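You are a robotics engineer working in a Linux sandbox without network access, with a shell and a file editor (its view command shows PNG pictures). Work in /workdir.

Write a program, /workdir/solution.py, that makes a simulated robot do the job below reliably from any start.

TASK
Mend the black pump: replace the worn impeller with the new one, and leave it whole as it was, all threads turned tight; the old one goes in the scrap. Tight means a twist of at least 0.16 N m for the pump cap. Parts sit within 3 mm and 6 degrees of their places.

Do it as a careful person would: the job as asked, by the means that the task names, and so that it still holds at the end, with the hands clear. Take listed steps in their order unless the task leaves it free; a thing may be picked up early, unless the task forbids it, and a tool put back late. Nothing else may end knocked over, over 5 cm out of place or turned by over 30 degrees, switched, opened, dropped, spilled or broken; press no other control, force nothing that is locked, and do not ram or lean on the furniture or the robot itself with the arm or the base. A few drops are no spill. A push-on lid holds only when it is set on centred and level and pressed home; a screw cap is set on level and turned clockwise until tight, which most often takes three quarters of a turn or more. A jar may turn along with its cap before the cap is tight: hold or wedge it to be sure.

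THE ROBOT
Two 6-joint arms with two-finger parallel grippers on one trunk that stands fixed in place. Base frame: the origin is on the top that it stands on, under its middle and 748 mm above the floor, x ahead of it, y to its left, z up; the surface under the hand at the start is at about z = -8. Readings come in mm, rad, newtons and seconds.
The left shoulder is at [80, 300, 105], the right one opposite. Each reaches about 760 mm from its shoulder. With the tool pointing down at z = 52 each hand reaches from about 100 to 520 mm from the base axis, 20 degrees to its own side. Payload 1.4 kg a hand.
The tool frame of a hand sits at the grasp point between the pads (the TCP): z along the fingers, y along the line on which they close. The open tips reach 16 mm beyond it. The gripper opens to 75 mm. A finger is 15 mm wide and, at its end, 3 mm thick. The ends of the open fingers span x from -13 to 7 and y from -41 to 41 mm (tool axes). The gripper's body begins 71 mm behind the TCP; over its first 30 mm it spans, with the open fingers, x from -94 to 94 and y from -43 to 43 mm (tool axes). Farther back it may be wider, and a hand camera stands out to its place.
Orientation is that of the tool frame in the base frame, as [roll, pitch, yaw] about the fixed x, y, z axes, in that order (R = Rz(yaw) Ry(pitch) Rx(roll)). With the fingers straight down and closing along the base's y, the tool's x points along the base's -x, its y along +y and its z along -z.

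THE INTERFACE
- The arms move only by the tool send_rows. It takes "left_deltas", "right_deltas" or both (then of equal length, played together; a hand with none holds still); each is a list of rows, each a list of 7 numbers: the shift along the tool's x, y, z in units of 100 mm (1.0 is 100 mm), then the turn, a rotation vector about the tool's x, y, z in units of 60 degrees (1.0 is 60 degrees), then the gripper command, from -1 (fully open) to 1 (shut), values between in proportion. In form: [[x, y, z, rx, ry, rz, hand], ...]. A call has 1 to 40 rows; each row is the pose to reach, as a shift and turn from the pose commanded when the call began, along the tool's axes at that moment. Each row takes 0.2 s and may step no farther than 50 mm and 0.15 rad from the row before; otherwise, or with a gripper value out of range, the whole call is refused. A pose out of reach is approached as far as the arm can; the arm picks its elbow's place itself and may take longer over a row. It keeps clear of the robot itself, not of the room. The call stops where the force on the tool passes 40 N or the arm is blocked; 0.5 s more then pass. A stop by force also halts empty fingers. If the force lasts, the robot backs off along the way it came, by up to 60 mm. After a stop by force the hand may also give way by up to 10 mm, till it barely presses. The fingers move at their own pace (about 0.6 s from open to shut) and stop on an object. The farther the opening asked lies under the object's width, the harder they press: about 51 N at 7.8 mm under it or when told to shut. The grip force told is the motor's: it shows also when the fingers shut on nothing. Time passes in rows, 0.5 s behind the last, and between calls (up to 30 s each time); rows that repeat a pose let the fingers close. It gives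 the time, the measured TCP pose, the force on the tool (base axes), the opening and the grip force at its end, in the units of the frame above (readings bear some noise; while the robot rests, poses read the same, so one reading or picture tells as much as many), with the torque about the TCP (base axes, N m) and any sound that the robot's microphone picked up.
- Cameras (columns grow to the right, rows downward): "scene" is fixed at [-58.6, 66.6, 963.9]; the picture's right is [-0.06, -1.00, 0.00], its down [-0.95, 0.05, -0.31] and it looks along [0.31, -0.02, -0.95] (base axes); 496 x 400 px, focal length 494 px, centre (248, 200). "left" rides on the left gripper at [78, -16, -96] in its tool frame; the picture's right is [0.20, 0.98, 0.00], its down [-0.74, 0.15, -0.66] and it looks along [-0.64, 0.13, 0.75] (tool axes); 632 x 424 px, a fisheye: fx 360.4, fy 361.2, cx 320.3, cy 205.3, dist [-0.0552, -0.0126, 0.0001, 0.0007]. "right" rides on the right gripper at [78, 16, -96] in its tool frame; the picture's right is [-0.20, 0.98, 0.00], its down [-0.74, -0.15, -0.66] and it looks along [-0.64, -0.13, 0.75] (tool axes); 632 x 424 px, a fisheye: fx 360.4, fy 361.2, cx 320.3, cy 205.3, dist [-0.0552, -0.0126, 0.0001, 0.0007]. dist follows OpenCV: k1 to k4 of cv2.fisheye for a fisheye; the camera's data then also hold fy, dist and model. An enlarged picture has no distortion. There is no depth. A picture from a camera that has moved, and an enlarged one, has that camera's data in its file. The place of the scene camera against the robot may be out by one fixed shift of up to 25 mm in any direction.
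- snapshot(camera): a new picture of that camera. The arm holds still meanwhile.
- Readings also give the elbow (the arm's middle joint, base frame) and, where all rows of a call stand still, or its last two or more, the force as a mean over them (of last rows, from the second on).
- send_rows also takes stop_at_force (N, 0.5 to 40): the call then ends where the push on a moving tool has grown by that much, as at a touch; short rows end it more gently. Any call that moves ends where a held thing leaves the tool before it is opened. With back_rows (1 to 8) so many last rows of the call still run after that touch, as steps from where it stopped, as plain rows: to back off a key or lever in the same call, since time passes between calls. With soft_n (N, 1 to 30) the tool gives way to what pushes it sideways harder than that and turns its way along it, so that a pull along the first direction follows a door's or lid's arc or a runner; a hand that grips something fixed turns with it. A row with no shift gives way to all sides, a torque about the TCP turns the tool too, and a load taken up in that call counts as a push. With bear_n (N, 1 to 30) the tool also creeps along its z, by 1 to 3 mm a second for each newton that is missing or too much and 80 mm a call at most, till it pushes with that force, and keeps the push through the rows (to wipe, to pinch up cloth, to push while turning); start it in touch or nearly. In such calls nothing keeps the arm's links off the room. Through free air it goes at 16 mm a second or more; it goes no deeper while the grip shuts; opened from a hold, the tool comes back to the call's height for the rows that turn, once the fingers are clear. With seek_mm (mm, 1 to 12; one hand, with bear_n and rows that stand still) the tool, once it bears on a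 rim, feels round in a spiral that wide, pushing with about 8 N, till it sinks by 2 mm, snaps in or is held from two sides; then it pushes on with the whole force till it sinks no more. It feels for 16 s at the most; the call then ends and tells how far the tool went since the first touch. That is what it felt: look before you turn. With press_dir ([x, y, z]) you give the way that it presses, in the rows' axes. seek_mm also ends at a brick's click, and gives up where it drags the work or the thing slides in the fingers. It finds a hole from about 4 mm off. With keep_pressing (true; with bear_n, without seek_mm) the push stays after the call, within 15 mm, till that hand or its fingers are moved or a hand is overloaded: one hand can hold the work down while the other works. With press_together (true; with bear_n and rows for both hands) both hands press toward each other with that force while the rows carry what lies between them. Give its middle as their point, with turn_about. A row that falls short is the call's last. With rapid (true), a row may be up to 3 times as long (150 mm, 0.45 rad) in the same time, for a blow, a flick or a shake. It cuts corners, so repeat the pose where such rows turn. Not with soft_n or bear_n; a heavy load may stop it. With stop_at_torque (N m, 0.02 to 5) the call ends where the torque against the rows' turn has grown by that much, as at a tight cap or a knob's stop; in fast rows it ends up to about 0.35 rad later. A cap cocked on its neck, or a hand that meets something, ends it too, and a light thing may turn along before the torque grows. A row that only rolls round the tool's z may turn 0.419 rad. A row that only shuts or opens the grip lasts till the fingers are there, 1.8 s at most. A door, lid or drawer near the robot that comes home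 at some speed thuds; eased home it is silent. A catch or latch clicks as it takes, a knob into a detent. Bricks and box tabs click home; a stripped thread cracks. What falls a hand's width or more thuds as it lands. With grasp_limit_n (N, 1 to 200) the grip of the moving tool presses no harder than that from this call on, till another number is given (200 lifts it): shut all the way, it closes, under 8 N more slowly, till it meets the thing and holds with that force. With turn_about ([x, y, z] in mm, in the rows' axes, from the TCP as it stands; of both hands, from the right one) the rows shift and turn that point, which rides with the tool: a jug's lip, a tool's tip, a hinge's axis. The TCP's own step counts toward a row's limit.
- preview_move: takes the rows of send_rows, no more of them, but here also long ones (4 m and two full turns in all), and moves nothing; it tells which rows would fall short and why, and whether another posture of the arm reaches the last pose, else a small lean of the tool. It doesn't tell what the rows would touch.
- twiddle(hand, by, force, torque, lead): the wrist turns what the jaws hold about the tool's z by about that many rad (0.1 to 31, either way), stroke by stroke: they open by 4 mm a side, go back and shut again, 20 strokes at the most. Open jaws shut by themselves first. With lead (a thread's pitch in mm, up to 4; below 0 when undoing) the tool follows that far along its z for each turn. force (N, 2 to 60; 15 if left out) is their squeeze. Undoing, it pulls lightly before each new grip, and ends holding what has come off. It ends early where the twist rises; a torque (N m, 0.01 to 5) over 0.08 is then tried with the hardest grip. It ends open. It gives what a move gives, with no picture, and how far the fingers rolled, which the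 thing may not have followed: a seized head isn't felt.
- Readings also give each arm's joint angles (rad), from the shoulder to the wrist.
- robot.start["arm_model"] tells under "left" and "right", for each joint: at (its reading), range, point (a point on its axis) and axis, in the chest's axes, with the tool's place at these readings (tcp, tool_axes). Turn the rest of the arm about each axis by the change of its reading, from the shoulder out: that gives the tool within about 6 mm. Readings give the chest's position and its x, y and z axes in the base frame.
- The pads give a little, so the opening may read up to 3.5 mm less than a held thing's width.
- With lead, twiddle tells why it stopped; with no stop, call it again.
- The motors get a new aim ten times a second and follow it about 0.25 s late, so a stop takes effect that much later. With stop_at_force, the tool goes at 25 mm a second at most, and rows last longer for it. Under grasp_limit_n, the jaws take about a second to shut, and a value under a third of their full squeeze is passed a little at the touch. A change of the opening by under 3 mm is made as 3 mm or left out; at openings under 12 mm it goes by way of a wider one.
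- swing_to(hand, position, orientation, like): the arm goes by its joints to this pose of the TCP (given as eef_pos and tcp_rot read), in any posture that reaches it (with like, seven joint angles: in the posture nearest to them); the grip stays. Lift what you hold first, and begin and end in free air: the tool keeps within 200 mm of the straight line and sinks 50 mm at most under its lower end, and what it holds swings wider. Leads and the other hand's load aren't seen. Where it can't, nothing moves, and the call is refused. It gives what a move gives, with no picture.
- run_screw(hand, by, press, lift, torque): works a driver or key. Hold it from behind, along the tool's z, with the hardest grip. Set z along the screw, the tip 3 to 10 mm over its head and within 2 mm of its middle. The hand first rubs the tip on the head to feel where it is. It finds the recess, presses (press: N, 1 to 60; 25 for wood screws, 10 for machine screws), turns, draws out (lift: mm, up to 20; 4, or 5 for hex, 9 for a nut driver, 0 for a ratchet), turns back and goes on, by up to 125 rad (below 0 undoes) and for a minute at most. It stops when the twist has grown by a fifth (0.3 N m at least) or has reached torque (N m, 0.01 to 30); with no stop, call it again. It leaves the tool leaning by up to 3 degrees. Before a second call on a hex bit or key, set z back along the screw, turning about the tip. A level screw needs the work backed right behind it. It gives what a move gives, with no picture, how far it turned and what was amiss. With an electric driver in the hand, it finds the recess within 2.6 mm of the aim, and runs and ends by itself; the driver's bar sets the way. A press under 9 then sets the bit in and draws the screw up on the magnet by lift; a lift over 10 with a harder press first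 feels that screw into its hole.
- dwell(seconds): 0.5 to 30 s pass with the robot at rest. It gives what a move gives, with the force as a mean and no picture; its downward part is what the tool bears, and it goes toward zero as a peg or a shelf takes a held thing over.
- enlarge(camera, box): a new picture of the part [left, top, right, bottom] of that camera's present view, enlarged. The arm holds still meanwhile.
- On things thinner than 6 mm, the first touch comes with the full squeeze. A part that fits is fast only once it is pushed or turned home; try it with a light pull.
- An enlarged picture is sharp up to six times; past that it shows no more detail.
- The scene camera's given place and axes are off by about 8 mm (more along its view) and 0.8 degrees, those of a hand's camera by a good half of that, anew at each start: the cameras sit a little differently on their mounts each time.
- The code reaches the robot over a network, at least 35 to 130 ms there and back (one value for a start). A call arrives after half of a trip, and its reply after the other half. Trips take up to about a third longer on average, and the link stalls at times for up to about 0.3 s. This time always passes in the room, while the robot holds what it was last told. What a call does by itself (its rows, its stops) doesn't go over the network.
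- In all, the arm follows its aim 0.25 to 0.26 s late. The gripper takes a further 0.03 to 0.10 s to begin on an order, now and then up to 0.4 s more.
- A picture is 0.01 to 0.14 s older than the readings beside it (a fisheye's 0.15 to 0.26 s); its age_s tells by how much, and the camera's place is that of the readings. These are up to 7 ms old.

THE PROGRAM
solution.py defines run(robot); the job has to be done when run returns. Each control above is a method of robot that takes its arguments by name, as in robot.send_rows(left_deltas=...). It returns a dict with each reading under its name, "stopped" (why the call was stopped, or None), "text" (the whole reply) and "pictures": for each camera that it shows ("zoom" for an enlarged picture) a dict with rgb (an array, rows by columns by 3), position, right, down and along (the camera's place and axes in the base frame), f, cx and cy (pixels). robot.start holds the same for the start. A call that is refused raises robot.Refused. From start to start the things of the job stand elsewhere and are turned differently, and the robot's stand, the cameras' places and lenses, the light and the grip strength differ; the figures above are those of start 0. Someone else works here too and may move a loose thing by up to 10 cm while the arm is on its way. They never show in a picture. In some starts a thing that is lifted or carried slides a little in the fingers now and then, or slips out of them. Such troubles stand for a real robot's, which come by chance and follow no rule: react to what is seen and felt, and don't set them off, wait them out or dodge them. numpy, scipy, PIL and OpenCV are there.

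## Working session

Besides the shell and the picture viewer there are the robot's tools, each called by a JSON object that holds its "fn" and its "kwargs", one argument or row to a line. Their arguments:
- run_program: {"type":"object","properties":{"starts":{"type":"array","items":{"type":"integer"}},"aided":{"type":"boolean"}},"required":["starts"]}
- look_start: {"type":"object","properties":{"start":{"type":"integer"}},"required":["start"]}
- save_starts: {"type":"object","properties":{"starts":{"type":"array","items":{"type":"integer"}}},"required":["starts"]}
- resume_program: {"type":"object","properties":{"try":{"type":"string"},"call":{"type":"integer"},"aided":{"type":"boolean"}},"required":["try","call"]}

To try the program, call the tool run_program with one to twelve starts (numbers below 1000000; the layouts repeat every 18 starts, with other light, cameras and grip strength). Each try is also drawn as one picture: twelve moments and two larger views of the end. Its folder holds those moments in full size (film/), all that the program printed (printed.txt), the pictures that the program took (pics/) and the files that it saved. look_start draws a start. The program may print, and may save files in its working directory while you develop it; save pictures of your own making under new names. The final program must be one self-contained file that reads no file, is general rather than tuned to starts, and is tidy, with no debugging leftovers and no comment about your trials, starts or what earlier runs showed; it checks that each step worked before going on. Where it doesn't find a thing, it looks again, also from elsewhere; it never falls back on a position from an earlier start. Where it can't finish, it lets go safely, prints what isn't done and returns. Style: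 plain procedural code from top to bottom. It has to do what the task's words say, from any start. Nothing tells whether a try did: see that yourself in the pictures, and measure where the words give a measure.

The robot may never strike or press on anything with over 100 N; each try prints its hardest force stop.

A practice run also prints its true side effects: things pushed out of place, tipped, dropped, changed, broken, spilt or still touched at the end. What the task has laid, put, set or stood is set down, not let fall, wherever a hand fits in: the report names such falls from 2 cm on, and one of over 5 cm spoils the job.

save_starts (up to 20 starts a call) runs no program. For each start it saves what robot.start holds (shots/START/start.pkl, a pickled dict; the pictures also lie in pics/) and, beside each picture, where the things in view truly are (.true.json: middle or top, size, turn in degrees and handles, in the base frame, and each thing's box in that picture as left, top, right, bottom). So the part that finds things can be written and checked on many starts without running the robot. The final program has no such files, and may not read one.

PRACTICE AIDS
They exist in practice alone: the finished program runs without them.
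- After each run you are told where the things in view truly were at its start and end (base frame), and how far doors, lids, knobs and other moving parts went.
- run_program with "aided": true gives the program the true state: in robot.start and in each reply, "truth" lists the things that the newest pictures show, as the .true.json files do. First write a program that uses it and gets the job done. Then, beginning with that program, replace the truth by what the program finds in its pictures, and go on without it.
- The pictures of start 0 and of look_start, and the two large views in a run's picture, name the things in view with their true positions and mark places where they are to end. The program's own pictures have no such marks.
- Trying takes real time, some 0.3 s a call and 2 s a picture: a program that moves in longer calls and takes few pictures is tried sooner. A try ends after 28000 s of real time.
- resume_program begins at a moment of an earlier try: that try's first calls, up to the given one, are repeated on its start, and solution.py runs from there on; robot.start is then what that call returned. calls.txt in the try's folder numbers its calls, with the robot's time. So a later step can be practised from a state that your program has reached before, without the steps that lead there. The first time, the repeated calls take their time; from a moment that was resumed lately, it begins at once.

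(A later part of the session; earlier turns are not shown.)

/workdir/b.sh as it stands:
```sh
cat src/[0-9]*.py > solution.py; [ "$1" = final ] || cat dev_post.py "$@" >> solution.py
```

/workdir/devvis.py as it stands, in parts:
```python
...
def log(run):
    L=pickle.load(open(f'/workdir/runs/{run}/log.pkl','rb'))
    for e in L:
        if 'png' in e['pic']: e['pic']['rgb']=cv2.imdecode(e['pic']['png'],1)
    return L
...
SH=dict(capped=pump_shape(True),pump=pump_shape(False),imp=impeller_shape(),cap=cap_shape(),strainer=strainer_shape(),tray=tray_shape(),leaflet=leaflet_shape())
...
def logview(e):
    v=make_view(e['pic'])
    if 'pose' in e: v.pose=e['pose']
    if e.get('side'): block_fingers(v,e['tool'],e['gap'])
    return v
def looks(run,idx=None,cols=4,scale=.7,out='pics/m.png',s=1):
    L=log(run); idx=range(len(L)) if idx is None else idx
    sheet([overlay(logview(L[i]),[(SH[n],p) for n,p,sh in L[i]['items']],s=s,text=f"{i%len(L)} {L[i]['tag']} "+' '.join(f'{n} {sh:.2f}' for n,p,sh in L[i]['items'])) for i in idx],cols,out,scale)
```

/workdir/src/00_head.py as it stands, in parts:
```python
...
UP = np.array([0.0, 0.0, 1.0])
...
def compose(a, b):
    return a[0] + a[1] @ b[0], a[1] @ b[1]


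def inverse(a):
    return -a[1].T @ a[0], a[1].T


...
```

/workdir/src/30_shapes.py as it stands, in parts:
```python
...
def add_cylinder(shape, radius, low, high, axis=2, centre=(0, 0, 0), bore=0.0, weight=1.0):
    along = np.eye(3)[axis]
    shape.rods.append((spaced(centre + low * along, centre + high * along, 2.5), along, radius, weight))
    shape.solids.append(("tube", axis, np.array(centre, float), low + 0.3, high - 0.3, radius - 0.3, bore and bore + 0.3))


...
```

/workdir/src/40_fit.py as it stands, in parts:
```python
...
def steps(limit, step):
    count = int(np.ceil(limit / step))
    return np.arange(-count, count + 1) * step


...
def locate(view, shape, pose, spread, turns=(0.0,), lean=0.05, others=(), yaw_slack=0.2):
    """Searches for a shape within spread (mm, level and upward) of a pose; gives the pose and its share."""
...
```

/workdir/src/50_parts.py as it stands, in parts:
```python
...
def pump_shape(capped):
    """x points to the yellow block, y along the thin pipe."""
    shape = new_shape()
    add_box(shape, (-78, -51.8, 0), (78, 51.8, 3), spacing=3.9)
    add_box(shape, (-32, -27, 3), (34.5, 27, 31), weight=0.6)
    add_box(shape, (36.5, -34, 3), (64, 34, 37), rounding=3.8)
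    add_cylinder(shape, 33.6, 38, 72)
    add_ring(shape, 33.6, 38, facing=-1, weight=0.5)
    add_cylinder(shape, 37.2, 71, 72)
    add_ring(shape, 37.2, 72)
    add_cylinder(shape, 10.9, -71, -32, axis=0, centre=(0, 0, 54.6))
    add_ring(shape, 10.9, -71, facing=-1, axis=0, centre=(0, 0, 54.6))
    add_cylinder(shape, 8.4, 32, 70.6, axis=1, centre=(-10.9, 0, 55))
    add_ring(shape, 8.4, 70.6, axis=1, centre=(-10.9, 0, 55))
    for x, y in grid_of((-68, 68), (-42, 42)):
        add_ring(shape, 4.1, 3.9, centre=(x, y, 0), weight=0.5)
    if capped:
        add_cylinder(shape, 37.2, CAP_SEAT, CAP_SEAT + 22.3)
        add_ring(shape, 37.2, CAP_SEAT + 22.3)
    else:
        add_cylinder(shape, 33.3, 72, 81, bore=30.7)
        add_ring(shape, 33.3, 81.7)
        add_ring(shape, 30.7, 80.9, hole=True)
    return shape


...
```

```bash
cd /workdir && cat src/70_skills.py
```

```text
# ---------------------------------------------------------------- measuring from close by

def held_pose(arm):
    return compose(tool_pose(arm), arm.hold)


def in_the_way(arm):
    return [(arm.held.shape, held_pose(arm))] if arm.held else []


def set_seat(cell, thing, seat):
    """Notes where in the pump a thing sits; None if it has come out."""
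    thing.seat = seat
    if seat:
        thing.pose, thing.lost = compose(cell.pump.pose, seat), False
    elif thing is cell.cap:
        cell.pump.shape = pump_shape(capped=False)


def sight_pump(cell, arm, spread=(6, 4)):
    """Measures the pump, and with it all that is seated in it."""
    view, pump = look(arm, PUMP_BOX), cell.pump
    pose, share = locate(view, pump.shape, pump.pose, spread, steps(0.005 * spread[0], 0.05), 0.03, in_the_way(arm))
    if share < 0.35:
        raise Setback("the pump does not show")
    pump.pose = pose
    for thing in cell.things:
        if thing.seat:
            thing.pose = compose(pose, thing.seat)
    return view


def sight(cell, arm, thing, spread):
    """Measures a thing under the hand."""
    if thing.seat:
        sight_pump(cell, arm, (min(spread[0], 10), 5))
        return
    view = look(arm, PUMP_BOX if thing is cell.tray else PART_BOX)
    turns = steps(thing.period / 2, 0.08) if spread[0] > 6 else steps(min(0.08, thing.period), 0.08)
    others = [(cell.pump.shape, cell.pump.pose)] + in_the_way(arm)
    pose, share = locate(view, thing.shape, thing.pose, spread, turns, 0.03 if arm is cell.worker else 0.08, others)
    if share < 0.4:
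        thing.lost = True
        raise Setback(f"the {thing.name} is not where it was")
    thing.pose = pose


def check_hold(arm):
    """Measures how the held thing sits between the fingers."""
    view, thing = look(arm, PART_BOX), arm.held
    pose, share = locate(view, thing.shape, held_pose(arm), (5, 5), steps(min(0.15, thing.period), 0.075), 0.15)
    if share > 0.4:
        arm.hold = compose(inverse(tool_pose(arm)), pose)


# ---------------------------------------------------------------- taking and setting down

PAD = np.array([-1.5, 0.0, 10.0])
LEANS = np.arange(0, 0.67, 0.11)


def grip_pose(thing, yaw, lean=0.0, above=0.0):
    """The tool pose that holds a thing where it is, or is some way above it."""
    position, axis = thing.pose[0], thing.pose[1][:, 2]
    axes = turn_between(UP, axis) @ about_z(yaw) @ turn([0, -lean, 0]) @ POINTING_DOWN
    return position + axis * (thing.grip - PAD[2] + 3 * lean + above) - axes @ PAD, axes


def easiest(cell, arm, options, ignore=()):
    """Of (cost, tool pose, ...) options, the cheapest that the arm reaches with room around it; else None."""
    ranked = []
    for cost, pose, *rest in options:
        q = posture_for(arm, pose)
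        if q is None or np.any(q != keep_within_limits(arm, q, 0.1)):
            continue
        beyond = pose[0] + about_z(bearing(arm, pose[0])) @ [12, 0, 15]
        gap = clearance(cell, arm, [pose], ignore)
        if gap > 3 and solve_joints(arm, (beyond, pose[1]), q) is not None:
            ranked.append((cost + 0.3 * abs(q[5]) + 0.1 * max(0, SAFE_GAP - gap), q, (pose, *rest)))
    ranked.sort(key=lambda entry: entry[0])
    return next((option for _, q, option in ranked[:25] if passes_own_body(arm, q)), None)


def choose_grip(cell, arm, thing, leans):
    """The yaw and lean of the hand with which to take a thing; None if this arm cannot."""
    direction = bearing(arm, thing.pose[0])
    for lean in leans:
        if thing is cell.cap:
            yaws = heading(thing.pose[1]) + np.array([0, np.pi])
        else:
            yaws = direction + steps(0.5 if lean else 1.75, 0.25)
        options = [(0, grip_pose(thing, yaw, lean), yaw, lean) for yaw in yaws]
        choice = easiest(cell, arm, options, ignore=[thing, cell.pump] if thing.seat else [thing])
        if choice:
            return choice[1:]
    return None


def close_on(arm, thing):
    """Shuts the fingers, which centres the thing between them."""
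    relax(arm)
    position, axes = compose(inverse(tool_pose(arm)), thing.pose)
    gap = set_opening(arm, 0)
    if abs(gap - thing.width) > 6:
        thing.lost = True
        set_opening(arm, thing.opening)
        raise Setback(f"the fingers have missed the {thing.name}")
    arm.held, arm.hold = thing, (position * [1, 0, 1], axes)


def lift_clear(cell, arm):
    thing = arm.held
    height = RIM + 20 - thing.seat[0][2] if thing.seat else 30
    set_seat(cell, thing, None)
    rise(arm, height, 4)
    check_hold(arm)


def take(cell, arm, thing):
    set_opening(arm, thing.opening)
    for above, spread in ((55, (25, 10)), (30, None)):
        grip = choose_grip(cell, arm, thing, LEANS)
        if grip is None:
            raise Setback(f"the {arm.side} hand cannot get at the {thing.name}")
        travel(cell, arm, grip_pose(thing, *grip, above))
        if spread:
            sight(cell, arm, thing, spread)
    settle(arm, grip_pose(thing, *grip, 18), 1.5)
    sight(cell, arm, thing, (5, 4))
    settle(arm, grip_pose(thing, *grip, 12), 1.2)
    move_straight(arm, grip_pose(thing, *grip), 2.0)
    settle(arm, grip_pose(thing, *grip), 1.5, 4)
    close_on(arm, thing)
    lift_clear(cell, arm)


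def let_go(arm, opening, height):
    relax(arm)
    arm.held.pose = held_pose(arm)
    set_opening(arm, opening)
    rise(arm, height, 5)


def choose_landing(cell, arm, spots, tilts=(0.0,), ignore=()):
    """The tool pose that stands the held thing on one of some spots, tilted no more than need be."""
    for tilt in tilts:
        options = []
        for rank, spot in enumerate(spots):
            lean = turn(about_z(bearing(arm, spot)) @ [0, -tilt, 0])
            poses = [(spot + UP * arm.held.radius * np.sin(tilt), lean @ about_z(yaw)) for yaw in steps(np.pi, 0.25)]
            options += [(0.5 * rank, compose(pose, inverse(arm.hold))) for pose in poses]
        choice = easiest(cell, arm, options, ignore)
        if choice:
            return choice[0]
    raise Setback(f"the {arm.side} hand finds nowhere to set the {arm.held.name} down")


def set_down(cell, arm, pose):
    """Lowers the held thing until the tool lags behind its aim, which tells that it stands, and lets go."""
    travel(cell, arm, (pose[0] + 40 * UP, pose[1]))
    settle(arm, (pose[0] + 12 * UP, pose[1]), 3, 2)
    for depth in range(-4, 36, 5):
        move_straight(arm, (pose[0] - depth * UP, pose[1]), 2.5, free=False)
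        if depth > 0 and tool_pose(arm)[0][2] - pose[0][2] + depth > 5:
            let_go(arm, arm.held.opening, 40)
            return
    raise Setback(f"nothing bears the {arm.held.name} where it was to stand")


def on_table(cell, points):
    """Whether points lie within what stands on the table, seen along the table's sides."""
    leaflet = cell.leaflet.pose
    known = [np.r_[arm.base, 0] for arm in cell.arms] + cell.first_places
    known += [leaflet[0] + leaflet[1] @ (x, -96, 0) for x in (-210, 210)]
    sides = heading(leaflet[1]) + grid_of(np.arange(4) * np.pi / 2, (-0.25, 0, 0.25)).sum(1)
    outward = np.array([np.cos(sides), np.sin(sides), 0 * sides])
    return np.all(points @ outward < np.max(np.array(known) @ outward, axis=0) - 30, axis=1)


def free_spots(cell, arms, thing):
    """Bare places on the table that all the given arms reach with ease, the best first."""
    spots = grid_of(np.arange(160.0, 480, 15), np.arange(-650.0, 650, 15), [cell.table])
    gap = np.min([distance_to(t, spots) - 50 * (t is cell.leaflet) for t in cell.things if t.pose and t is not thing], axis=0)
    radii = np.array([np.linalg.norm(spots[:, :2] - arm.base, axis=1) for arm in arms])
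    cost = (5 * np.maximum(0, 105 - gap) + 3 * np.maximum(0, np.abs(radii - 290) - 60).sum(0)
            + 3 * np.maximum(0, 200 - spots[:, 0]) + 0.5 * np.linalg.norm(spots - cell.pump.pose[0], axis=1))
    chosen = []
    for k in np.argsort(cost):
        if len(chosen) < 4 and gap[k] > thing.radius + 15 and all(np.linalg.norm(spots[k] - s) > 40 for s in chosen):
            chosen += [spots[k]] if on_table(cell, spots[k:k + 1])[0] else []
    return chosen


def put_aside(cell, arm):
    arms = [arm] if arm is cell.worker else cell.arms
    set_down(cell, arm, choose_landing(cell, arm, free_spots(cell, arms, arm.held)))


def held_squarely(arm):
    position, axes = inverse(arm.hold)
    pad = position + axes @ PAD
    return axes[2, 2] < -np.cos(0.14) and np.linalg.norm(pad[:2]) < 5 and pad[2] < arm.held.grip - PAD[2] + 4.5


def fetch(cell, thing, squarely):
    """Gets a thing into the working hand. One that lies far off is first moved nearer, by either hand."""
    worker, helper = cell.worker, cell.helper
    for _ in range(6):
        if worker.held is thing and (held_squarely(worker) or not squarely):
            return
        if worker.held:
            put_aside(cell, worker)
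        elif helper.held:
            put_aside(cell, helper)
            park(cell, helper)
        else:
            if thing.lost:
                find(cell, thing)
            ways = [(worker, LEANS[:1]), (worker, LEANS[1:3]), (helper, LEANS[:1]), (worker, LEANS[3:]), (helper, LEANS[1:])]
            arm = next((arm for arm, leans in ways if choose_grip(cell, arm, thing, leans)), None)
            if arm is None:
                thing.lost = True
                raise Setback(f"neither hand can get at the {thing.name}")
            park(cell, helper if arm is worker else worker)
            if arm.mount is None:
                calibrate_camera(cell, arm)
            take(cell, arm, thing)
    raise Setback(f"the {thing.name} will not sit well in the fingers")
```

```bash
cd /workdir && cat src/80_job.py dev_post.py
```

```text
# ---------------------------------------------------------------- work at the pump

STROKE_END = 1.6
TIGHT = 0.7
# Where to aim (x, y, yaw) at each try to bring a part into its seat.
AIMS = [(0, 0, 0), (0, 0, 0), (0.8, 0, 0.03), (-0.4, 0.7, -0.03), (-0.4, -0.7, 0), (0, 0, 0),
        (-1.3, 0, 0.05), (0.7, -1.1, -0.05), (0.7, 1.1, 0), (0, 0, 0)]


def in_pump(cell, arm):
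    """Pose of the held thing in the pump's frame."""
    return compose(inverse(cell.pump.pose), held_pose(arm))


def height_in_pump(cell, arm):
    return in_pump(cell, arm)[0][2]


def tool_for(cell, arm, x, y, height, yaw):
    """The tool pose that puts the held thing there in the pump's frame."""
    return compose(compose(cell.pump.pose, upright(x, y, height, yaw)), inverse(arm.hold))


def survey_pump(cell, arm):
    """Looks at the pump from three sides, which also shows by how much the arm's joints read wrong."""
    pump, sightings = cell.pump, []
    for roll in (0, 1.2, -1.2):
        travel(cell, arm, hand_pose(arm, pump.pose[0] + (150 if sightings else 160) * UP, roll))
        view = look(arm, PUMP_BOX)
        spread, turns = ((12, 6), steps(0.08, 0.08)) if sightings else ((45, 16), steps(0.24, 0.08))
        pose, share = locate(view, pump.shape, pump.pose, spread, turns)
        pose, share = locate(view, pump.shape, pose, (5, 5))
        if share < 0.48:
            pump.lost = True
            raise Setback("the pump is not where it seemed to be")
        sightings.append((joints_of(arm) - arm.offsets, compose(inverse(tool_pose(arm)), pose)))
        pump.pose = calibrate_joints(arm, sightings)
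    cell.table = pump.pose[0][2]
    cap, _ = locate(view, cell.cap.shape, compose(pose, upright(0, 0, CAP_SEAT)), (1, 1), np.arange(0, np.pi, 0.06), 0.005)
    set_seat(cell, cell.cap, upright(0, 0, CAP_SEAT, heading(pose[1].T @ cap[1])))
    set_seat(cell, cell.strainer, upright(0, 0, STRAINER_SEAT))
    set_seat(cell, cell.worn, upright(0, 0, IMPELLER_SEAT))


def sight_cap(cell, arm):
    """Measures how high and how turned the cap sits on the pump."""
    cap, view = cell.cap, sight_pump(cell, arm)
    pose, share = locate(view, cap.shape, cap.pose, (1, 4), steps(0.36, 0.06), 0.005)
    if share < 0.45:
        cap.lost = True
        raise Setback("the cap is not on the pump as it was")
    position, axes = compose(inverse(cell.pump.pose), pose)
    set_seat(cell, cap, upright(0, 0, position[2], heading(axes)))


def grip_cap(cell, arm, way):
    """Grips the cap on the pump so that the wrist has room to turn it that way (1 undoes, -1 tightens)."""
    cap, direction = cell.cap, bearing(arm, cell.pump.pose[0])
    yaw = direction - 0.25 * way + wrap(heading(cap.pose[1]) - direction + 0.25 * way, np.pi)
    set_opening(arm, cap.opening)
    travel(cell, arm, grip_pose(cap, yaw, above=24))
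    settle(arm, grip_pose(cap, yaw, above=24), 2, 3)
    sight_cap(cell, arm)
    yaw += wrap(heading(cap.pose[1]) - yaw, np.pi)
    settle(arm, grip_pose(cap, yaw), 1.5, 3)
    close_on(arm, cap)


def stroke(cell, arm, way, push):
    """Tool poses that turn the held cap along its thread as far as the wrist goes."""
    position, axes = in_pump(cell, arm)
    roll = wrap(heading(tool_pose(arm)[1] @ POINTING_DOWN) - bearing(arm, cell.pump.pose[0]))
    angles = way * np.arange(0.1, STROKE_END - way * roll + 0.1, 0.1)
    return [tool_for(cell, arm, 0, 0, position[2] + angle * THREAD_LEAD - push, heading(axes) + angle) for angle in angles]


def release_cap(cell, arm):
    position, axes = in_pump(cell, arm)
    let_go(arm, cell.cap.opening, 25)
    set_seat(cell, cell.cap, upright(0, 0, position[2], heading(axes)))


def comes_off(arm):
    before = tool_pose(arm)[0][2]
    rise(arm, 12, 4, free=False)
    return tool_pose(arm)[0][2] - before > 4.5


def unscrew_cap(cell, arm):
    for _ in range(12):
        grip_cap(cell, arm, 1)
        follow_poses(arm, stroke(cell, arm, 1, 0), free=False)
        if comes_off(arm):
            lift_clear(cell, arm)
            return
        release_cap(cell, arm)
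    raise Setback("the cap does not come off")


def turn_tight(cell, arm):
    """One clockwise stroke in small steps; tells whether the twist rose to that of a tight cap."""
    for pose in stroke(cell, arm, -1, 4):
        follow_poses(arm, [pose], free=False)
        if reading(arm, "wrist_torque")[2] > TIGHT:
            return True
    return False


def tighten_cap(cell, arm):
    cap = cell.cap
    for _ in range(10):
        if arm.held is not cap:
            grip_cap(cell, arm, -1)
        tight = turn_tight(cell, arm)
        release_cap(cell, arm)
        if tight:
            sight_cap(cell, arm)
            if cap.seat[0][2] < CAP_SEAT + 2:
                return
            break
    unscrew_cap(cell, arm)
    raise Setback("the cap has not run down its thread")


def line_up(cell, arm, height, aim=(0, 0, 0), within=0.8):
    """Brings the held thing over the pump's axis by sight, an impeller turned to fit the shaft."""
    yaw = heading(in_pump(cell, arm)[1])
    if arm.held is cell.new:
        yaw += aim[2] - wrap(yaw, cell.new.period)
    for _ in range(3):
        sight_pump(cell, arm)
        pose = tool_for(cell, arm, aim[0], aim[1], height, yaw)
        if np.linalg.norm(pose_error(arm, pose)) < 1.3 * within:
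            break
        settle(arm, pose, within)


def hover_over_pump(cell, arm):
    thing, yaws = arm.held, np.arange(6) * np.pi / 3
    if thing is cell.cap:
        hand = heading(tool_for(cell, arm, 0, 0, 0, 0)[1] @ POINTING_DOWN)
        yaws = [bearing(arm, cell.pump.pose[0]) + roll - hand for roll in (STROKE_END, 1.0)]
    options = [(rank * (thing is cell.cap), tool_for(cell, arm, 0, 0, RIM + 6, yaw)) for rank, yaw in enumerate(yaws)]
    choice = easiest(cell, arm, options, ignore=[t for t in cell.things if t.seat or t is cell.pump])
    if choice is None:
        raise Setback(f"the hand cannot bring the {thing.name} to the pump")
    travel(cell, arm, (choice[0][0] + 12 * UP, choice[0][1]))
    line_up(cell, arm, RIM + 8, within=1.5)
    check_hold(arm)
    if not held_squarely(arm):
        raise Setback(f"the {thing.name} has slid in the fingers")


def wiggle(cell, arm, height, radius):
    """Circles and twists the held thing under a light push."""
    yaw = heading(in_pump(cell, arm)[1])
    yaw -= wrap(yaw, cell.new.period)
    angles = np.arange(1, 17) * np.pi / 4
    follow_poses(arm, [tool_for(cell, arm, radius * np.cos(a), radius * np.sin(a), height, yaw + 0.04 * radius * np.sin(1.5 * a))
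                       for a in angles], free=False)


def lower_into_pump(cell, arm, edge):
    """Lowers the held thing until it has sunk past the edge, at that height, on which it may catch."""
    hover_over_pump(cell, arm)
    for height in np.arange(RIM - 6, edge + 6, -10):
        rise(arm, height - height_in_pump(cell, arm), 1.5)
        line_up(cell, arm, height, within=1.3)
    rise(arm, edge + 3.5 - height_in_pump(cell, arm), 1.5)
    for count, aim in enumerate(AIMS):
        line_up(cell, arm, edge + 3.5, aim)
        rise(arm, edge - 5 - height_in_pump(cell, arm), 1.5, free=False)
        press(arm, 9)
        if height_in_pump(cell, arm) > edge - 2 and arm.held is cell.new and count:
            wiggle(cell, arm, edge - 4.5, 1.2 + 0.15 * count)
            press(arm, 9)
        if height_in_pump(cell, arm) < edge - 2:
            return
        relax(arm)
        rise(arm, 4, 2)
    raise Setback(f"the {arm.held.name} does not go into its seat")


def check_seated(cell, arm, thing, seat):
    """Looks whether a part that was let go in the pump lies level at the height of its seat."""
    set_seat(cell, thing, upright(0, 0, seat, heading(cell.pump.pose[1].T @ thing.pose[1])))
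    view = sight_pump(cell, arm)
    others = [(cell.pump.shape, cell.pump.pose)]
    pose, share = locate(view, thing.shape, thing.pose, (1, 8), steps(min(0.08, thing.period), 0.08), 0.03, others)
    found = compose(inverse(cell.pump.pose), pose)
    if share < 0.3 or abs(found[0][2] - seat) > 2.5 or found[1][2, 2] < np.cos(0.09):
        set_seat(cell, thing, found)
        thing.lost = share < 0.3
        raise Setback(f"the {thing.name} does not lie in its seat")


# ---------------------------------------------------------------- the job

def look_around(cell):
    for arm in cell.arms:
        arm.opening = 0
        park(cell, arm)
    for thing in (cell.leaflet, cell.pump, cell.tray, cell.new):
        if thing.lost:
            find(cell, thing)
    cell.first_places = [thing.pose[0] for thing in (cell.pump, cell.tray, cell.new)]
    cell.worker, cell.helper = sorted(cell.arms, key=lambda arm: np.linalg.norm(cell.pump.pose[0][:2] - arm.base))
    calibrate_camera(cell, cell.worker)
    survey_pump(cell, cell.worker)


def take_off(cell, thing):
    """Takes a part out of the pump and stands it on the table."""
    if thing is cell.cap and thing.seat and not thing.lost:
        unscrew_cap(cell, cell.worker)
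    fetch(cell, thing, squarely=False)
    put_aside(cell, cell.worker)


def in_tray(cell):
    position = compose(inverse(cell.tray.pose), cell.worn.pose)[0]
    return abs(position[0]) < 42 and abs(position[1]) < 27 and position[2] < 14


def scrap_worn_impeller(cell):
    arm, tray = cell.worker, cell.tray
    if tray.lost:
        find(cell, tray)
    fetch(cell, cell.worn, squarely=False)
    travel(cell, arm, hand_pose(arm, tray.pose[0] + 110 * UP))
    sight(cell, arm, tray, (45, 12))
    places = sorted(grid_of((0, -18, 18), (0, -7, 7), [4.0]), key=np.linalg.norm)
    spots = [tray.pose[0] + tray.pose[1] @ place for place in places]
    set_down(cell, arm, choose_landing(cell, arm, spots, LEANS, ignore=[tray]))
    sight(cell, arm, cell.worn, (10, 8))
    if not in_tray(cell):
        raise Setback("the worn impeller does not lie in the tray")


def fit_new_impeller(cell):
    arm = cell.worker
    fetch(cell, cell.new, squarely=True)
    lower_into_pump(cell, arm, SHAFT_TOP)
    press(arm, 22)
    if height_in_pump(cell, arm) > IMPELLER_SEAT + 0.5:
        press(arm, 31)
    let_go(arm, 23, 45)
    check_seated(cell, arm, cell.new, IMPELLER_SEAT)


def fit_strainer(cell):
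    arm = cell.worker
    fetch(cell, cell.strainer, squarely=True)
    lower_into_pump(cell, arm, RIM - 0.5)
    press(arm, 12)
    let_go(arm, cell.strainer.opening, 30)
    check_seated(cell, arm, cell.strainer, STRAINER_SEAT)


def fit_cap(cell):
    arm, cap = cell.worker, cell.cap
    if cap.lost or not cap.seat or cap.seat[0][2] > THREAD_START + 2:
        fetch(cell, cap, squarely=True)
        lower_into_pump(cell, arm, RIM + 0.7)
        relax(arm)
        set_seat(cell, cap, in_pump(cell, arm))
    tighten_cap(cell, arm)


def withdraw(cell):
    for arm in cell.arms:
        park(cell, arm)


def back_off(cell):
    """After a setback, frees each hand from what it touches."""
    for arm in cell.arms:
        relax(arm)
        if arm.held and arm.held.seat:
            release_cap(cell, arm)
        top = RIM + 20 + (arm.held.grip if arm.held else 50)
        if tool_pose(arm)[0][2] < cell.table + top - 10:
            rise(arm, min(60, cell.table + top - tool_pose(arm)[0][2]), 4)


def persist(cell, step, *things):
    """Does a step, trying again after setbacks; tells whether it got done."""
    for attempt in range(7):
        try:
            if attempt:
                back_off(cell)
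            step(cell, *things)
            return True
        except (Setback, cell.robot.Refused) as setback:
            print("Setback:", setback)
    return False


def give_up(cell):
    for arm in cell.arms:
        if arm.held:
            put_aside(cell, arm)
    withdraw(cell)


def run(robot):
    cell = make_cell(robot)
    plan = [("find the pump and its parts", look_around),
            ("take the cap off", take_off, cell.cap),
            ("take the strainer out", take_off, cell.strainer),
            ("put the worn impeller in the scrap", scrap_worn_impeller),
            ("fit the new impeller", fit_new_impeller),
            ("put the strainer back", fit_strainer),
            ("screw the cap on tight", fit_cap),
            ("draw the hands clear", withdraw)]
    for number, (_, *step) in enumerate(plan):
        if not persist(cell, *step):
            persist(cell, give_up)
            print("Not done:", "; ".join(words for words, *_ in plan[number:]))
            return
    print("The pump is mended.")


# ---- development helpers
import pickle,time,traceback,zlib
np.set_printoptions(precision=1,suppress=True,linewidth=200)
LOG=[]; DEV=SimpleNamespace(cell=None,T={},t=0,calls=0,keep=True)
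def rel(a,b):
    p,R=compose(inverse(a),b); return f"{p}{np.degrees(turn_vector(R))}"
def dump():
    for e in LOG:
        if 'rgb' in e['pic']: e['pic']=dict(e['pic']); e['pic']['png']=cv2.imencode('.jpg',e['pic'].pop('rgb'),[1,97])[1]
    pickle.dump(LOG,open('log.pkl','wb'))
class Spy:
    def __init__(s,r): s.r=r; s.start=r.start; s.Refused=r.Refused; s.see(r.start)
    def see(s,r):
        DEV.t=r.get('time_s',DEV.t)
        for t in r.get('truth') or []:
            o=DEV.T.get(t['name']); DEV.T[t['name']]=t
            if o and 'centre' in t and DEV.cell and t['name'] in NAMES.values() and not any(a.held and NAMES[a.held.name]==t['name'] for a in DEV.cell.arms) and np.linalg.norm(np.subtract(o['centre'],t['centre']))>12:
                say('MOVED',t['name'],o['centre'],t['centre'],t['tilt'])
        if r.get('stopped'): say('STOP',r['stopped'][:130])
        if r.get('sound'): say('SOUND',r['sound'])
        if 'out of reach' in r.get('text','') and 'time_s' in r: say('OOR')
        return r
    def __getattr__(s,n):
        def f(**k):
            DEV.calls+=1; r=getattr(s.r,n)(**k)
            return r if n=='preview_move' else s.see(r)
        return f
NAMES={'cap':'pump cap','strainer':'coin strainer','worn impeller':'worn impeller','new impeller':'new impeller','scrap tray':'scrap','leaflet':'leaflet','pump':'pump cap'}
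def say(*a): print(f'{DEV.t:.0f}#{DEV.calls}',*a)
def tz(th):
    t=DEV.T.get(NAMES[th.name]); return t and f"T{[int(x) for x in t['centre']]}y{t['yaw']:.0f}t{t['tilt']}"
def wrapf(name,after=None,before=None):
    f=globals()[name]
    def g(*a,**k):
        b=before(*a,**k) if before else None
        r=f(*a,**k)
        if after: after(r,b,*a,**k)
        return r
    globals()[name]=g
def _mv(v,b,p,*a): v.entry=dict(tag='',pic=p,items=[],t=DEV.t,truth=list(DEV.T.values())); LOG.append(v.entry)
wrapf('make_view',_mv)
wrapf('look',lambda v,b,arm,box=None:v.entry.update(side=arm.side,tool=tool_pose(arm),pose=v.pose,q=joints_of(arm),gap=reading(arm,'finger_gap')))
def _loc(r,b,view,shape,pose,*a,**k):
    n=next((t.name for t in DEV.cell.things if t.shape is shape),'?')
    if n=='pump' and len(shape.solids) and not any(s[0]=='tube' and s[-1] for s in shape.solids): n='capped'
    view.entry['items'].append((n,r[0],r[1]))
    if r[1]<.48: say('low',n,round(r[1],2),'pic',len(LOG)-1)
wrapf('locate',_loc)
wrapf('make_cell',lambda c,b,r:setattr(DEV,'cell',c))
wrapf('locate_fingers',lambda r,b,*a:say('fingers',round(r[1],2)))
wrapf('survey_pump',lambda r,b,cell,arm:say('pump',arm.side,cell.pump.pose[0],np.degrees(arm.offsets)))
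wrapf('check_hold',lambda r,b,arm:say('hold',arm.held.name[:4],rel(b,arm.hold),tz(arm.held)),lambda arm:arm.hold)
wrapf('take',None,lambda cell,arm,th:say('take',arm.side,th.name,tz(th)))
wrapf('close_on',None,lambda arm,th:th.name!='cap' and say(' at',rel(tool_pose(arm),th.pose).split(']')[0]))
wrapf('let_go',lambda r,b,arm,*a:say('let go',b.name,b.pose[0],tz(b)),lambda arm,*a:arm.held)
wrapf('press',lambda r,b,arm,f:say(' press',f,in_pump(DEV.cell,arm)[0],reading(arm,'wrist_force')[2],tz(arm.held)))
wrapf('turn_tight',lambda r,b,cell,arm:r and say(' tight',reading(arm,'wrist_torque')[2],tz(cell.cap)))
wrapf('comes_off',lambda r,b,arm:say(' off?',round(tool_pose(arm)[0][2]-b,1)),lambda arm:tool_pose(arm)[0][2])
wrapf('check_seated',lambda r,b,cell,arm,th,s:say('seated',rel(cell.pump.pose,LOG[-1]['items'][-1][1]),round(LOG[-1]['items'][-1][2],2),tz(th)))
wrapf('back_off',None,lambda c:say('BACK OFF pic',len(LOG)-1))
if 'find' not in globals():
    def find(cell,th):
        cell.robot.snapshot(camera='scene'); t=DEV.T[NAMES[th.name]]
        if th is cell.leaflet: cell.table=t['foot_top_z'][0]
        say('find',th.name,tz(th))
        th.pose=upright(*t['centre'][:2],cell.table+4*(th is cell.worn and False),np.radians(t['yaw'])); th.lost=False; th.seat=None
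        if th is cell.pump: th.pose=(th.pose[0],cell.leaflet.pose[1])
        elif th.grip and (t['tilt']>20 or t['foot_top_z'][0]>DEV.T['leaflet']['foot_top_z'][0]+8): raise RuntimeError('awkward')
_run=run
def run(robot):
    import io,contextlib
    buf=io.StringIO(); t0=time.time()
    try:
        with contextlib.redirect_stdout(buf):
            try: _run(Spy(robot))
            except Exception: print('CRASH',traceback.format_exc()[-900:])
    finally:
        dump(); text=buf.getvalue(); open('dev.txt','w').write(text)
        L=text.split('\n'); keys=('Setback','STOP','MOVED','SOUND','OOR','Not done','mended','CRASH','Error')
        print(' | '.join(l[:110] for l in L if any(k in l for k in keys))[:700],f'[{time.time()-t0:.0f}s, {sum(" press 9" in l for l in L)} pecks, {len(LOG)} pics]')
```

```bash
cd /workdir && cat devvis.py; cat runs/037_start8/dev.txt; cat runs/037_start8/printed.txt | tail -20
```

```text
import pickle,glob,json,sys,time
from PIL import Image
def src(*names):
    for n in names: exec(compile(open(glob.glob(f'/workdir/src/{n}*.py')[0]).read(),glob.glob(f'/workdir/src/{n}*.py')[0],'exec'),globals())
src('00','10','20','30','40','45')
np.set_printoptions(precision=2,suppress=True,linewidth=200)
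def overlay(view,items,s=1,gamma=0.7,text=''):
    im=((view.rgb/255.)**gamma*255).astype('u1')
    im[view.blocked>0]=(im[view.blocked>0]*0.7+np.array([0,0,60])).astype('u1')
    if s!=1: im=cv2.resize(im,None,fx=s,fy=s,interpolation=cv2.INTER_CUBIC)
    for k,(shape,pose,*o) in enumerate(items):
        P,T,W=seen_edges(view,shape,pose,o[0] if o else ())
        a=project(view,P-T*0.45); b=project(view,P+T*0.45)
        for u,v in zip(a,b): cv2.line(im,tuple(np.round(((u+.5)*s-.5)*16).astype(int)),tuple(np.round(((v+.5)*s-.5)*16).astype(int)),[(0,255,0),(255,0,255),(255,255,0),(0,255,255)][k%4],1,cv2.LINE_AA,4)
    if text: cv2.putText(im,text,(3,14),0,0.5,(0,0,0),3); cv2.putText(im,text,(3,14),0,0.5,(255,255,0),1)
    return im
def sheet(ims,cols=3,out='pics/m.png',scale=1):
    if scale!=1: ims=[cv2.resize(i,None,fx=scale,fy=scale,interpolation=cv2.INTER_AREA) for i in ims]
    h=max(i.shape[0] for i in ims); w=max(i.shape[1] for i in ims)
    W=np.zeros((h*((len(ims)+cols-1)//cols),w*cols,3),'u1')
    for k,i in enumerate(ims): W[h*(k//cols):h*(k//cols)+i.shape[0],w*(k%cols):w*(k%cols)+i.shape[1]]=i
    Image.fromarray(W).save(out)
def load(path):
    p=json.load(open(path.replace('.png','.json'))); p={k:(np.array(v) if isinstance(v,list) else v) for k,v in p.items()}
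    p['rgb']=np.array(Image.open(path).convert('RGB')); return p
def log(run):
    L=pickle.load(open(f'/workdir/runs/{run}/log.pkl','rb'))
    for e in L:
        if 'png' in e['pic']: e['pic']['rgb']=cv2.imdecode(e['pic']['png'],1)
    return L
def tr(things,name):
    for t in things or []:
        if t['name']==name: return t
def bundle(make,D,free,obs,rounds=(3,2,1.2,0.7,0.5,0.4,0.3),sig=3.0,verbose=True):
    """obs: list of dict(view,pose,args,slack,prior,others); refines D and the poses"""
    D=dict(D)
    for wmm in rounds:
        H=np.eye(len(free))/sig**2; g=np.zeros(len(free)); shares=[]
        cache={}
        for o in obs:
            key=o.get('args',())
            if key not in cache:
                base=make(D,*key); alts=[]
                for k in free:
                    for eps in (0.01,-0.01):
                        s=make({**D,k:D[k]+eps},*key)
                        if len(s.edges)==len(base.edges) and [len(r[0]) for r in s.rods]==[len(r[0]) for r in base.rods]: break
                    s.solids=[]; alts.append((s,eps))
                cache[key]=base,alts
            base,alts=cache[key]; v=o['view']
            o['pose'],sh=fit([(v,base)],o['pose'],reach=max(wmm*1.5,1),slack=o['slack'],prior=o.get('prior'),others=o.get('others',())); shares.append(sh); o['share']=sh
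            pose=o['pose']; eye=(v.pose[0]-pose[0])@pose[1]
            P0,T,W=outline(base,eye); P=P0@pose[1].T+pose[0]; T=T@pose[1].T
            keep=(W>0)&in_sight(v,project(v,P))
            for other,(origin,axes) in o.get('others',()): keep&=~hidden(other.solids,(P-origin)@axes,(v.pose[0]-origin)@axes)
            P,T,W=P[keep],T[keep],W[keep]
            if len(P)<12: continue
            px,n=pixels_and_normals(v,P,T); width=max(0.8,wmm*pixels_per_mm(v,pose[0]))
            off,st=edge_candidates(v,px,n,int(2.5*width+2))
            sl=np.stack([((project(v,P+0.1*e)-px)*n).sum(1)*10 for e in np.eye(3)],1)
            Jp=np.hstack([sl,np.cross(P-pose[0],sl)])
            Jd=np.stack([np.clip((((outline(s,eye)[0]-P0)[keep]@pose[1].T)*sl).sum(1)/eps,-20,20) for s,eps in alts],1)
            lk=st*np.exp(-0.5*(off/width)**2); tot=lk.sum(1); tg=(lk*off).sum(1)/(tot+1e-9); w=W*tot/(tot+0.15)/width**2/9
            pr=o.get('prior') or pose; K=1/np.array(o['slack'])**2
            A=Jp.T@(Jp*w[:,None])+np.diag(K); B=Jp.T@(Jd*w[:,None]); a=Jp.T@(w*tg)-K*np.r_[pose[0]-pr[0],turn_vector(pose[1]@pr[1].T)]
            H+=Jd.T@(Jd*w[:,None])-B.T@np.linalg.solve(A,B); g+=Jd.T@(w*tg)-B.T@np.linalg.solve(A,a)
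        st=np.clip(1.4*np.linalg.solve(H,g),-2*wmm,2*wmm)
        for k,x in zip(free,st): D[k]+=x
        if verbose: print(wmm,'share %.3f'%np.mean(shares),'step %.2f'%np.abs(st).max())
    sd=np.sqrt(np.diag(np.linalg.inv(H)))
    print(' '.join(f'{k}={D[k]:.2f}({s:.2f})' for k,s in zip(free,sd)))
    return D
def calib(L):
    """per side correction (tool frame): camera_true = tool * corr * tool^-1 * camera_given"""
    C={}
    for side in ('left','right'):
        F=[e for e in L if e['tag']=='fing' and e['side']==side and e['gap']>35 and e['pic']['rgb'].shape[0]==632][:2]
        if not F: continue
        tool=F[0]['tool']; S=[(make_view(e['pic']),finger_shape(e['gap'])) for e in F]
        p,sh=locate_fingers(S,tool); C[side]=compose(inverse(p),tool); C[side+'_share']=sh; C[side+'_S']=(S,p)
    return C
def handview(e,C):
    v=make_view(e['pic']); v.pose=compose(compose(e['tool'],C[e['side']]),compose(inverse(e['tool']),v.pose)); block_fingers(v,e['tool'],e['gap']); return v
def truths(st):
    T={}
    for f in glob.glob(f'/workdir/shots/{st}/pics/*.true.json'):
        for t in json.load(open(f))['things']: T[t['name']]=t
    return list(T.values())
src('50')
SH=dict(capped=pump_shape(True),pump=pump_shape(False),imp=impeller_shape(),cap=cap_shape(),strainer=strainer_shape(),tray=tray_shape(),leaflet=leaflet_shape())
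SH.update({'new impeller':SH['imp'],'worn impeller':SH['imp'],'scrap tray':SH['tray']})
def logview(e):
    v=make_view(e['pic'])
    if 'pose' in e: v.pose=e['pose']
    if e.get('side'): block_fingers(v,e['tool'],e['gap'])
    return v
def looks(run,idx=None,cols=4,scale=.7,out='pics/m.png',s=1):
    L=log(run); idx=range(len(L)) if idx is None else idx
    sheet([overlay(logview(L[i]),[(SH[n],p) for n,p,sh in L[i]['items']],s=s,text=f"{i%len(L)} {L[i]['tag']} "+' '.join(f'{n} {sh:.2f}' for n,p,sh in L[i]['items'])) for i in idx],cols,out,scale)
7#3 find leaflet T[529, -59, 128]y-120t0
7#4 find pump T[281, 121, 89]y-130t0
7#5 find scrap tray T[441, 334, 8]y-156t0
7#6 find new impeller T[242, -56, 8]y75t0
13#12 fingers 0.67
20#19 fingers 0.68
30#26 fingers 0.67
52#37 pump left [296.1 124.7  -0.4] [-0.  -0.4 -0.7 -2.5  0.3 -1.6]
74#50  off? 0.5
78#53 let go cap [296.9 124.5  72.1] T[281, 121, 91]y58t0
102#66  off? 0.5
106#69 let go cap [296.7 124.7  74.4] T[281, 121, 92]y-125t0
130#82  off? 0.7
134#85 let go cap [296.6 124.1  75.3] T[281, 121, 94]y58t0
158#97  off? 13.4
161#100 hold cap [-1.4  0.   0.8][0.1 0.9 0.2] T[285, 122, 134]y-124t0
179#111 let go cap [264.8 324.6  -1.3] T[251, 323, 17]y-173t0
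179#112 take left strainer T[281, 121, 77]y-130t0
194#125  at [-0.1 -0.2 25. 
199#130 hold stra [ 0.   0.8 -0.8][-0.7 -0.1 -0.1] T[282, 120, 109]y-130t0
215#140 let go strainer [342.4 264.7  -2.6] T[327, 262, 6]y-101t0
215#141 take left worn impeller T[281, 121, 53]y-130t0
230#155  at [-0.9 -0.9 29.3
236#160 hold worn [ 0.1  0.4 -0.2][0.  0.2 0. ] T[283, 120, 110]y-130t0
243#164 low scrap tray 0.43 pic 20
256#172 let go worn impeller [454.4 337.4   3.2] T[440, 335, 12]y-87t0
257#175 take left new impeller T[242, -56, 8]y75t0
276#190  at [-1.2 -0.8 28.3
282#195 hold new  [-0.6 -0.2  0.5][0.5 0.2 0.6] T[241, -57, 39]y75t0
292#204 hold new  [0.3 0.2 0.2][-0.7  0.4  0.2] T[280, 122, 98]y111t0
316#224  press 9 [ 0.5  0.1 50.8] 9.4 T[281, 121, 59]y111t0
324#234  press 22 [ 1.1  0.1 44.1] 22.6 T[281, 121, 53]y111t0
329#237 let go new impeller [296.2 122.3  44.5] T[281, 121, 53]y111t0
330#239 low new impeller 0.0 pic 33
Setback: the new impeller does not lie in its seat
330#239 BACK OFF pic 33
335#243 find new impeller T[281, 121, 53]y111t0
CRASH Traceback (most recent call last):
  File "solution.py", line 1525, in run
    try: _run(Spy(robot))
         ~~~~^^^^^^^^^^^^
  File "solution.py", line 1444, in run
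    if not persist(cell, *step):
           ~~~~~~~^^^^^^^^^^^^^
  File "solution.py", line 1419, in persist
    step(cell, *things)
    ~~~~^^^^^^^^^^^^^^^
  File "solution.py", line 1369, in fit_new_impeller
    fetch(cell, cell.new, squarely=True)
    ~~~~~^^^^^^^^^^^^^^^^^^^^^^^^^^^^^^^
  File "solution.py", line 1115, in fetch
    find(cell, thing)
    ~~~~^^^^^^^^^^^^^
  File "solution.py", line 1518, in find
    elif th.grip and (t['tilt']>20 or t['foot_top_z'][0]>DEV.T['leaflet']['foot_top_z'][0]+8): raise RuntimeError('awkward')
                                                                                               ^^^^^^^^^^^^^^^^^^^^^^^^^^^^^
RuntimeError: awkward

Setback: the new impeller does not lie in its seat | CRASH Traceback (most recent call last): |     elif th.grip and (t['tilt']>20 or t['foot_top_z'][0]>DEV.T['leaflet']['foot_top_z'][0]+8): raise RuntimeEr | RuntimeError: awkward [283s, 1 pecks, 34 pics]
```

```bash
cd /workdir && cat > /tmp/a.py <<'E'
exec(open('devvis.py').read())
looks('037_start8',[32,33,31,30,15,16],cols=3,scale=.75)
E
python3 /tmp/a.py
```

```text
(no output)
```

View /workdir/pics/m.png

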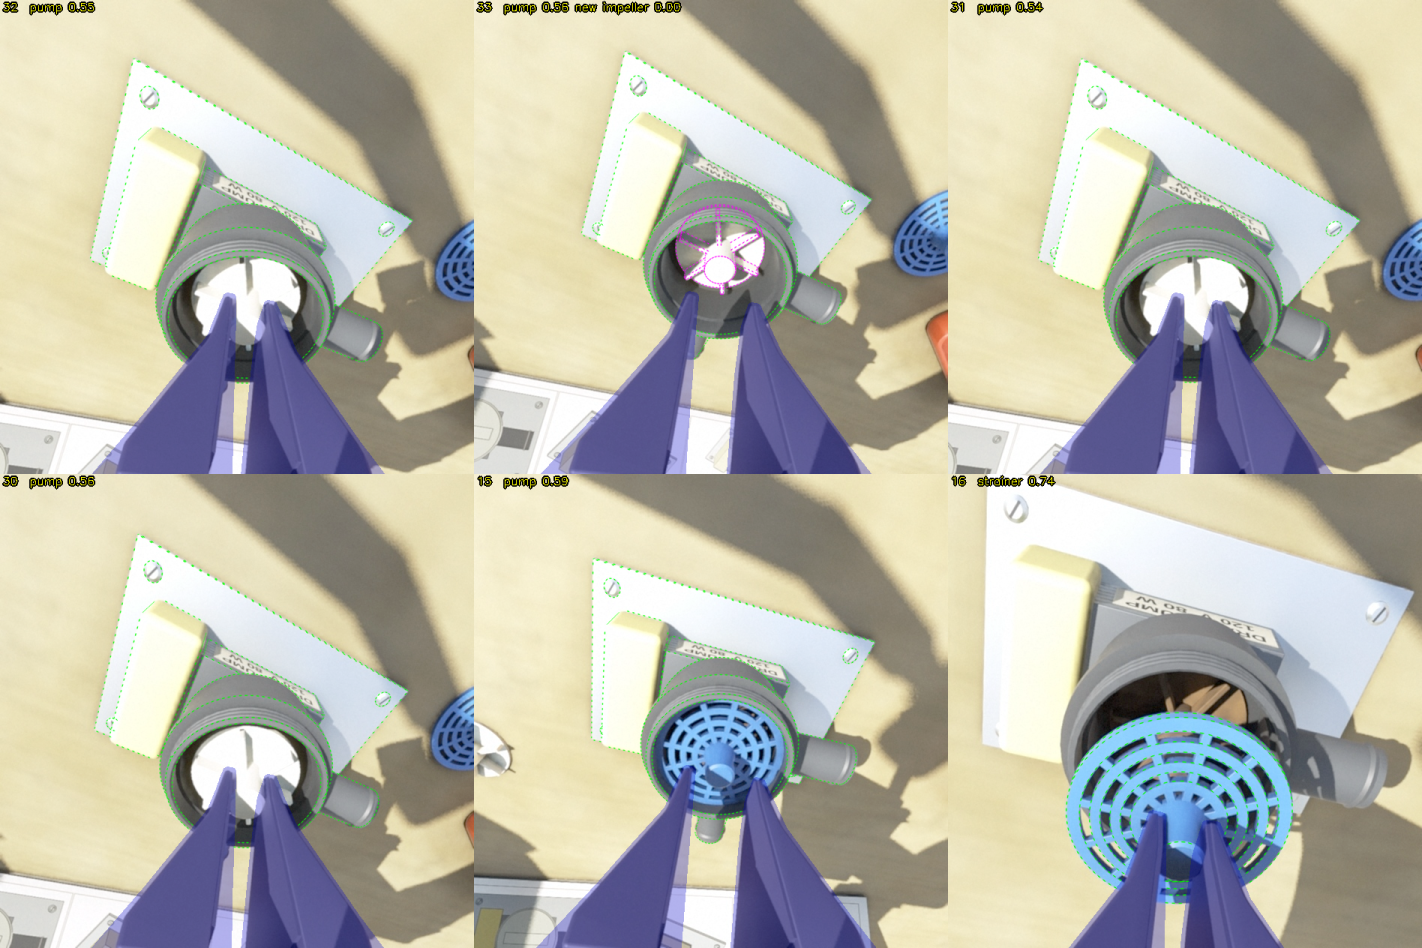

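```bash
cd /workdir && python3 - <<'E'
import re
p='src/50_parts.py'; s=open(p).read()
s=s.replace("add_cylinder(shape, 33.6, 38, 72)","add_cylinder(shape, 33.6, 38, 72, bore=28.5)").replace("add_cylinder(shape, 37.2, 71, 72)","add_cylinder(shape, 37.2, 71, 72, bore=30.7)")
open(p,'w').write(s)
p='dev_post.py'; s=open(p).read()
s=s.replace("""if n=='pump' and len(shape.solids) and not any(s[0]=='tube' and s[-1] for s in shape.solids): n='capped'""","""if n=='pump' and shape.edges[:,2].max()>90: n='capped'""")
s=s.replace("buf=io.StringIO(); t0=time.time()","buf=io.StringIO(); t0=time.time(); c0=time.process_time()").replace("[{time.time()-t0:.0f}s,","[{time.time()-t0:.0f}s cpu {time.process_time()-c0:.0f},")
open(p,'w').write(s)
E
cat > /tmp/a.py <<'E'
exec(open('devvis.py').read())
L=log('037_start8'); e=L[33]; v=logview(e); P=e['items'][0][1]; I=e['items'][1][1]
for dz in (0,3,6):
  t=time.time()
  p,s=locate(v,SH['imp'],(I[0]+dz*UP,I[1]),(1,8),steps(.08,.08),.03,[(SH['pump'],P)]); print(compose(inverse(P),p)[0],s,time.time()-t)
t=time.time(); v=logview(e); locate(v,SH['pump'],P,(6,4),steps(.03,.05),.03); print(time.time()-t)
E
python3 /tmp/a.py; sh b.sh
```

```text
[ 0.13 -0.22 45.63] 0.6262979424460327 0.4622783660888672
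[ 0.15 -0.25 45.68] 0.6272818870021842 0.3788266181945801
[ 0.16 -0.27 45.73] 0.6267177783511104 0.39560675621032715
0.8046274185180664
```

{"fn": "run_program", "kwargs": {
  "starts": [8,0],
  "aided": true
}}

```text
start 8: the program ran to its end; ended at 611 s after 514 calls; force stops 0; side effects: none; picture: runs/038_start8/film.png
truly, at the start (base frame, mm): new impeller middle [242.0, -56.0, 8.0], turned 75.0 degrees; pump cap middle [281.0, 121.0, 89.0], turned -130.0 degrees; scrap tray top [441.0, 334.0, 0.0], turned -156.0 degrees; scrap middle [441.0, 334.0, 8.0], turned -156.0 degrees; leaflet middle [529.0, -59.0, 128.0], turned -120.0 degrees
truly, at the end (base frame, mm): pump cap middle [281.0, 121.0, 89.0], turned -127.0 degrees; worn impeller middle [438.0, 334.0, 12.0], turned -87.0 degrees; scrap tray top [441.0, 334.0, 0.0], turned -156.0 degrees; scrap middle [441.0, 334.0, 8.0], turned -156.0 degrees; leaflet middle [529.0, -59.0, 128.0], turned -120.0 degrees
The pump is mended. [588s cpu 49, 3 pecks, 52 pics]

start 0: the program ran to its end; ended at 353 s after 247 calls; force stops 0; side effects: none; picture: runs/038_start0/film.png
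truly, at the start (base frame, mm): new impeller middle [253.0, -163.0, 4.0], turned 133.0 degrees; pump cap middle [287.0, 86.0, 86.0], turned -56.0 degrees; scrap tray top [191.0, 251.0, -4.0], turned -117.0 degrees; scrap middle [191.0, 251.0, 5.0], turned -117.0 degrees; leaflet middle [571.0, 74.0, 125.0], turned -102.0 degrees
truly, at the end (base frame, mm): new impeller middle [253.0, -163.0, 4.0], turned 133.0 degrees; coin strainer middle [161.0, -66.0, 2.0], turned -129.0 degrees; pump cap middle [360.0, 262.0, 14.0], turned 0.0 degrees; worn impeller middle [189.0, 254.0, 8.0], turned -58.0 degrees; scrap tray top [191.0, 251.0, -4.0], turned -117.0 degrees; scrap middle [191.0, 251.0, 5.0], turned -117.0 degrees; leaflet middle [571.0, 74.0, 125.0], turned -102.0 degrees
276#174 OOR | 288#183 OOR | Setback: the new impeller is not where it was | 300#193 OOR | Setback: the new impeller is not where it was | 309#203 OOR | Setback: the new impeller is not where it was | 319#213 OOR | Setback: the new impeller is not where it was | 328#223 OOR | Setback: the new impeller is not where it was | 337#233 OOR | Setback: the new impeller is not where it was | 346#243 OOR | Setback: the new impeller is not where it was | Not done: fit the new impeller; put the strainer back; screw the cap on tight; draw the hands clear [293s cpu 25, 0 pecks, 26 pics]
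```

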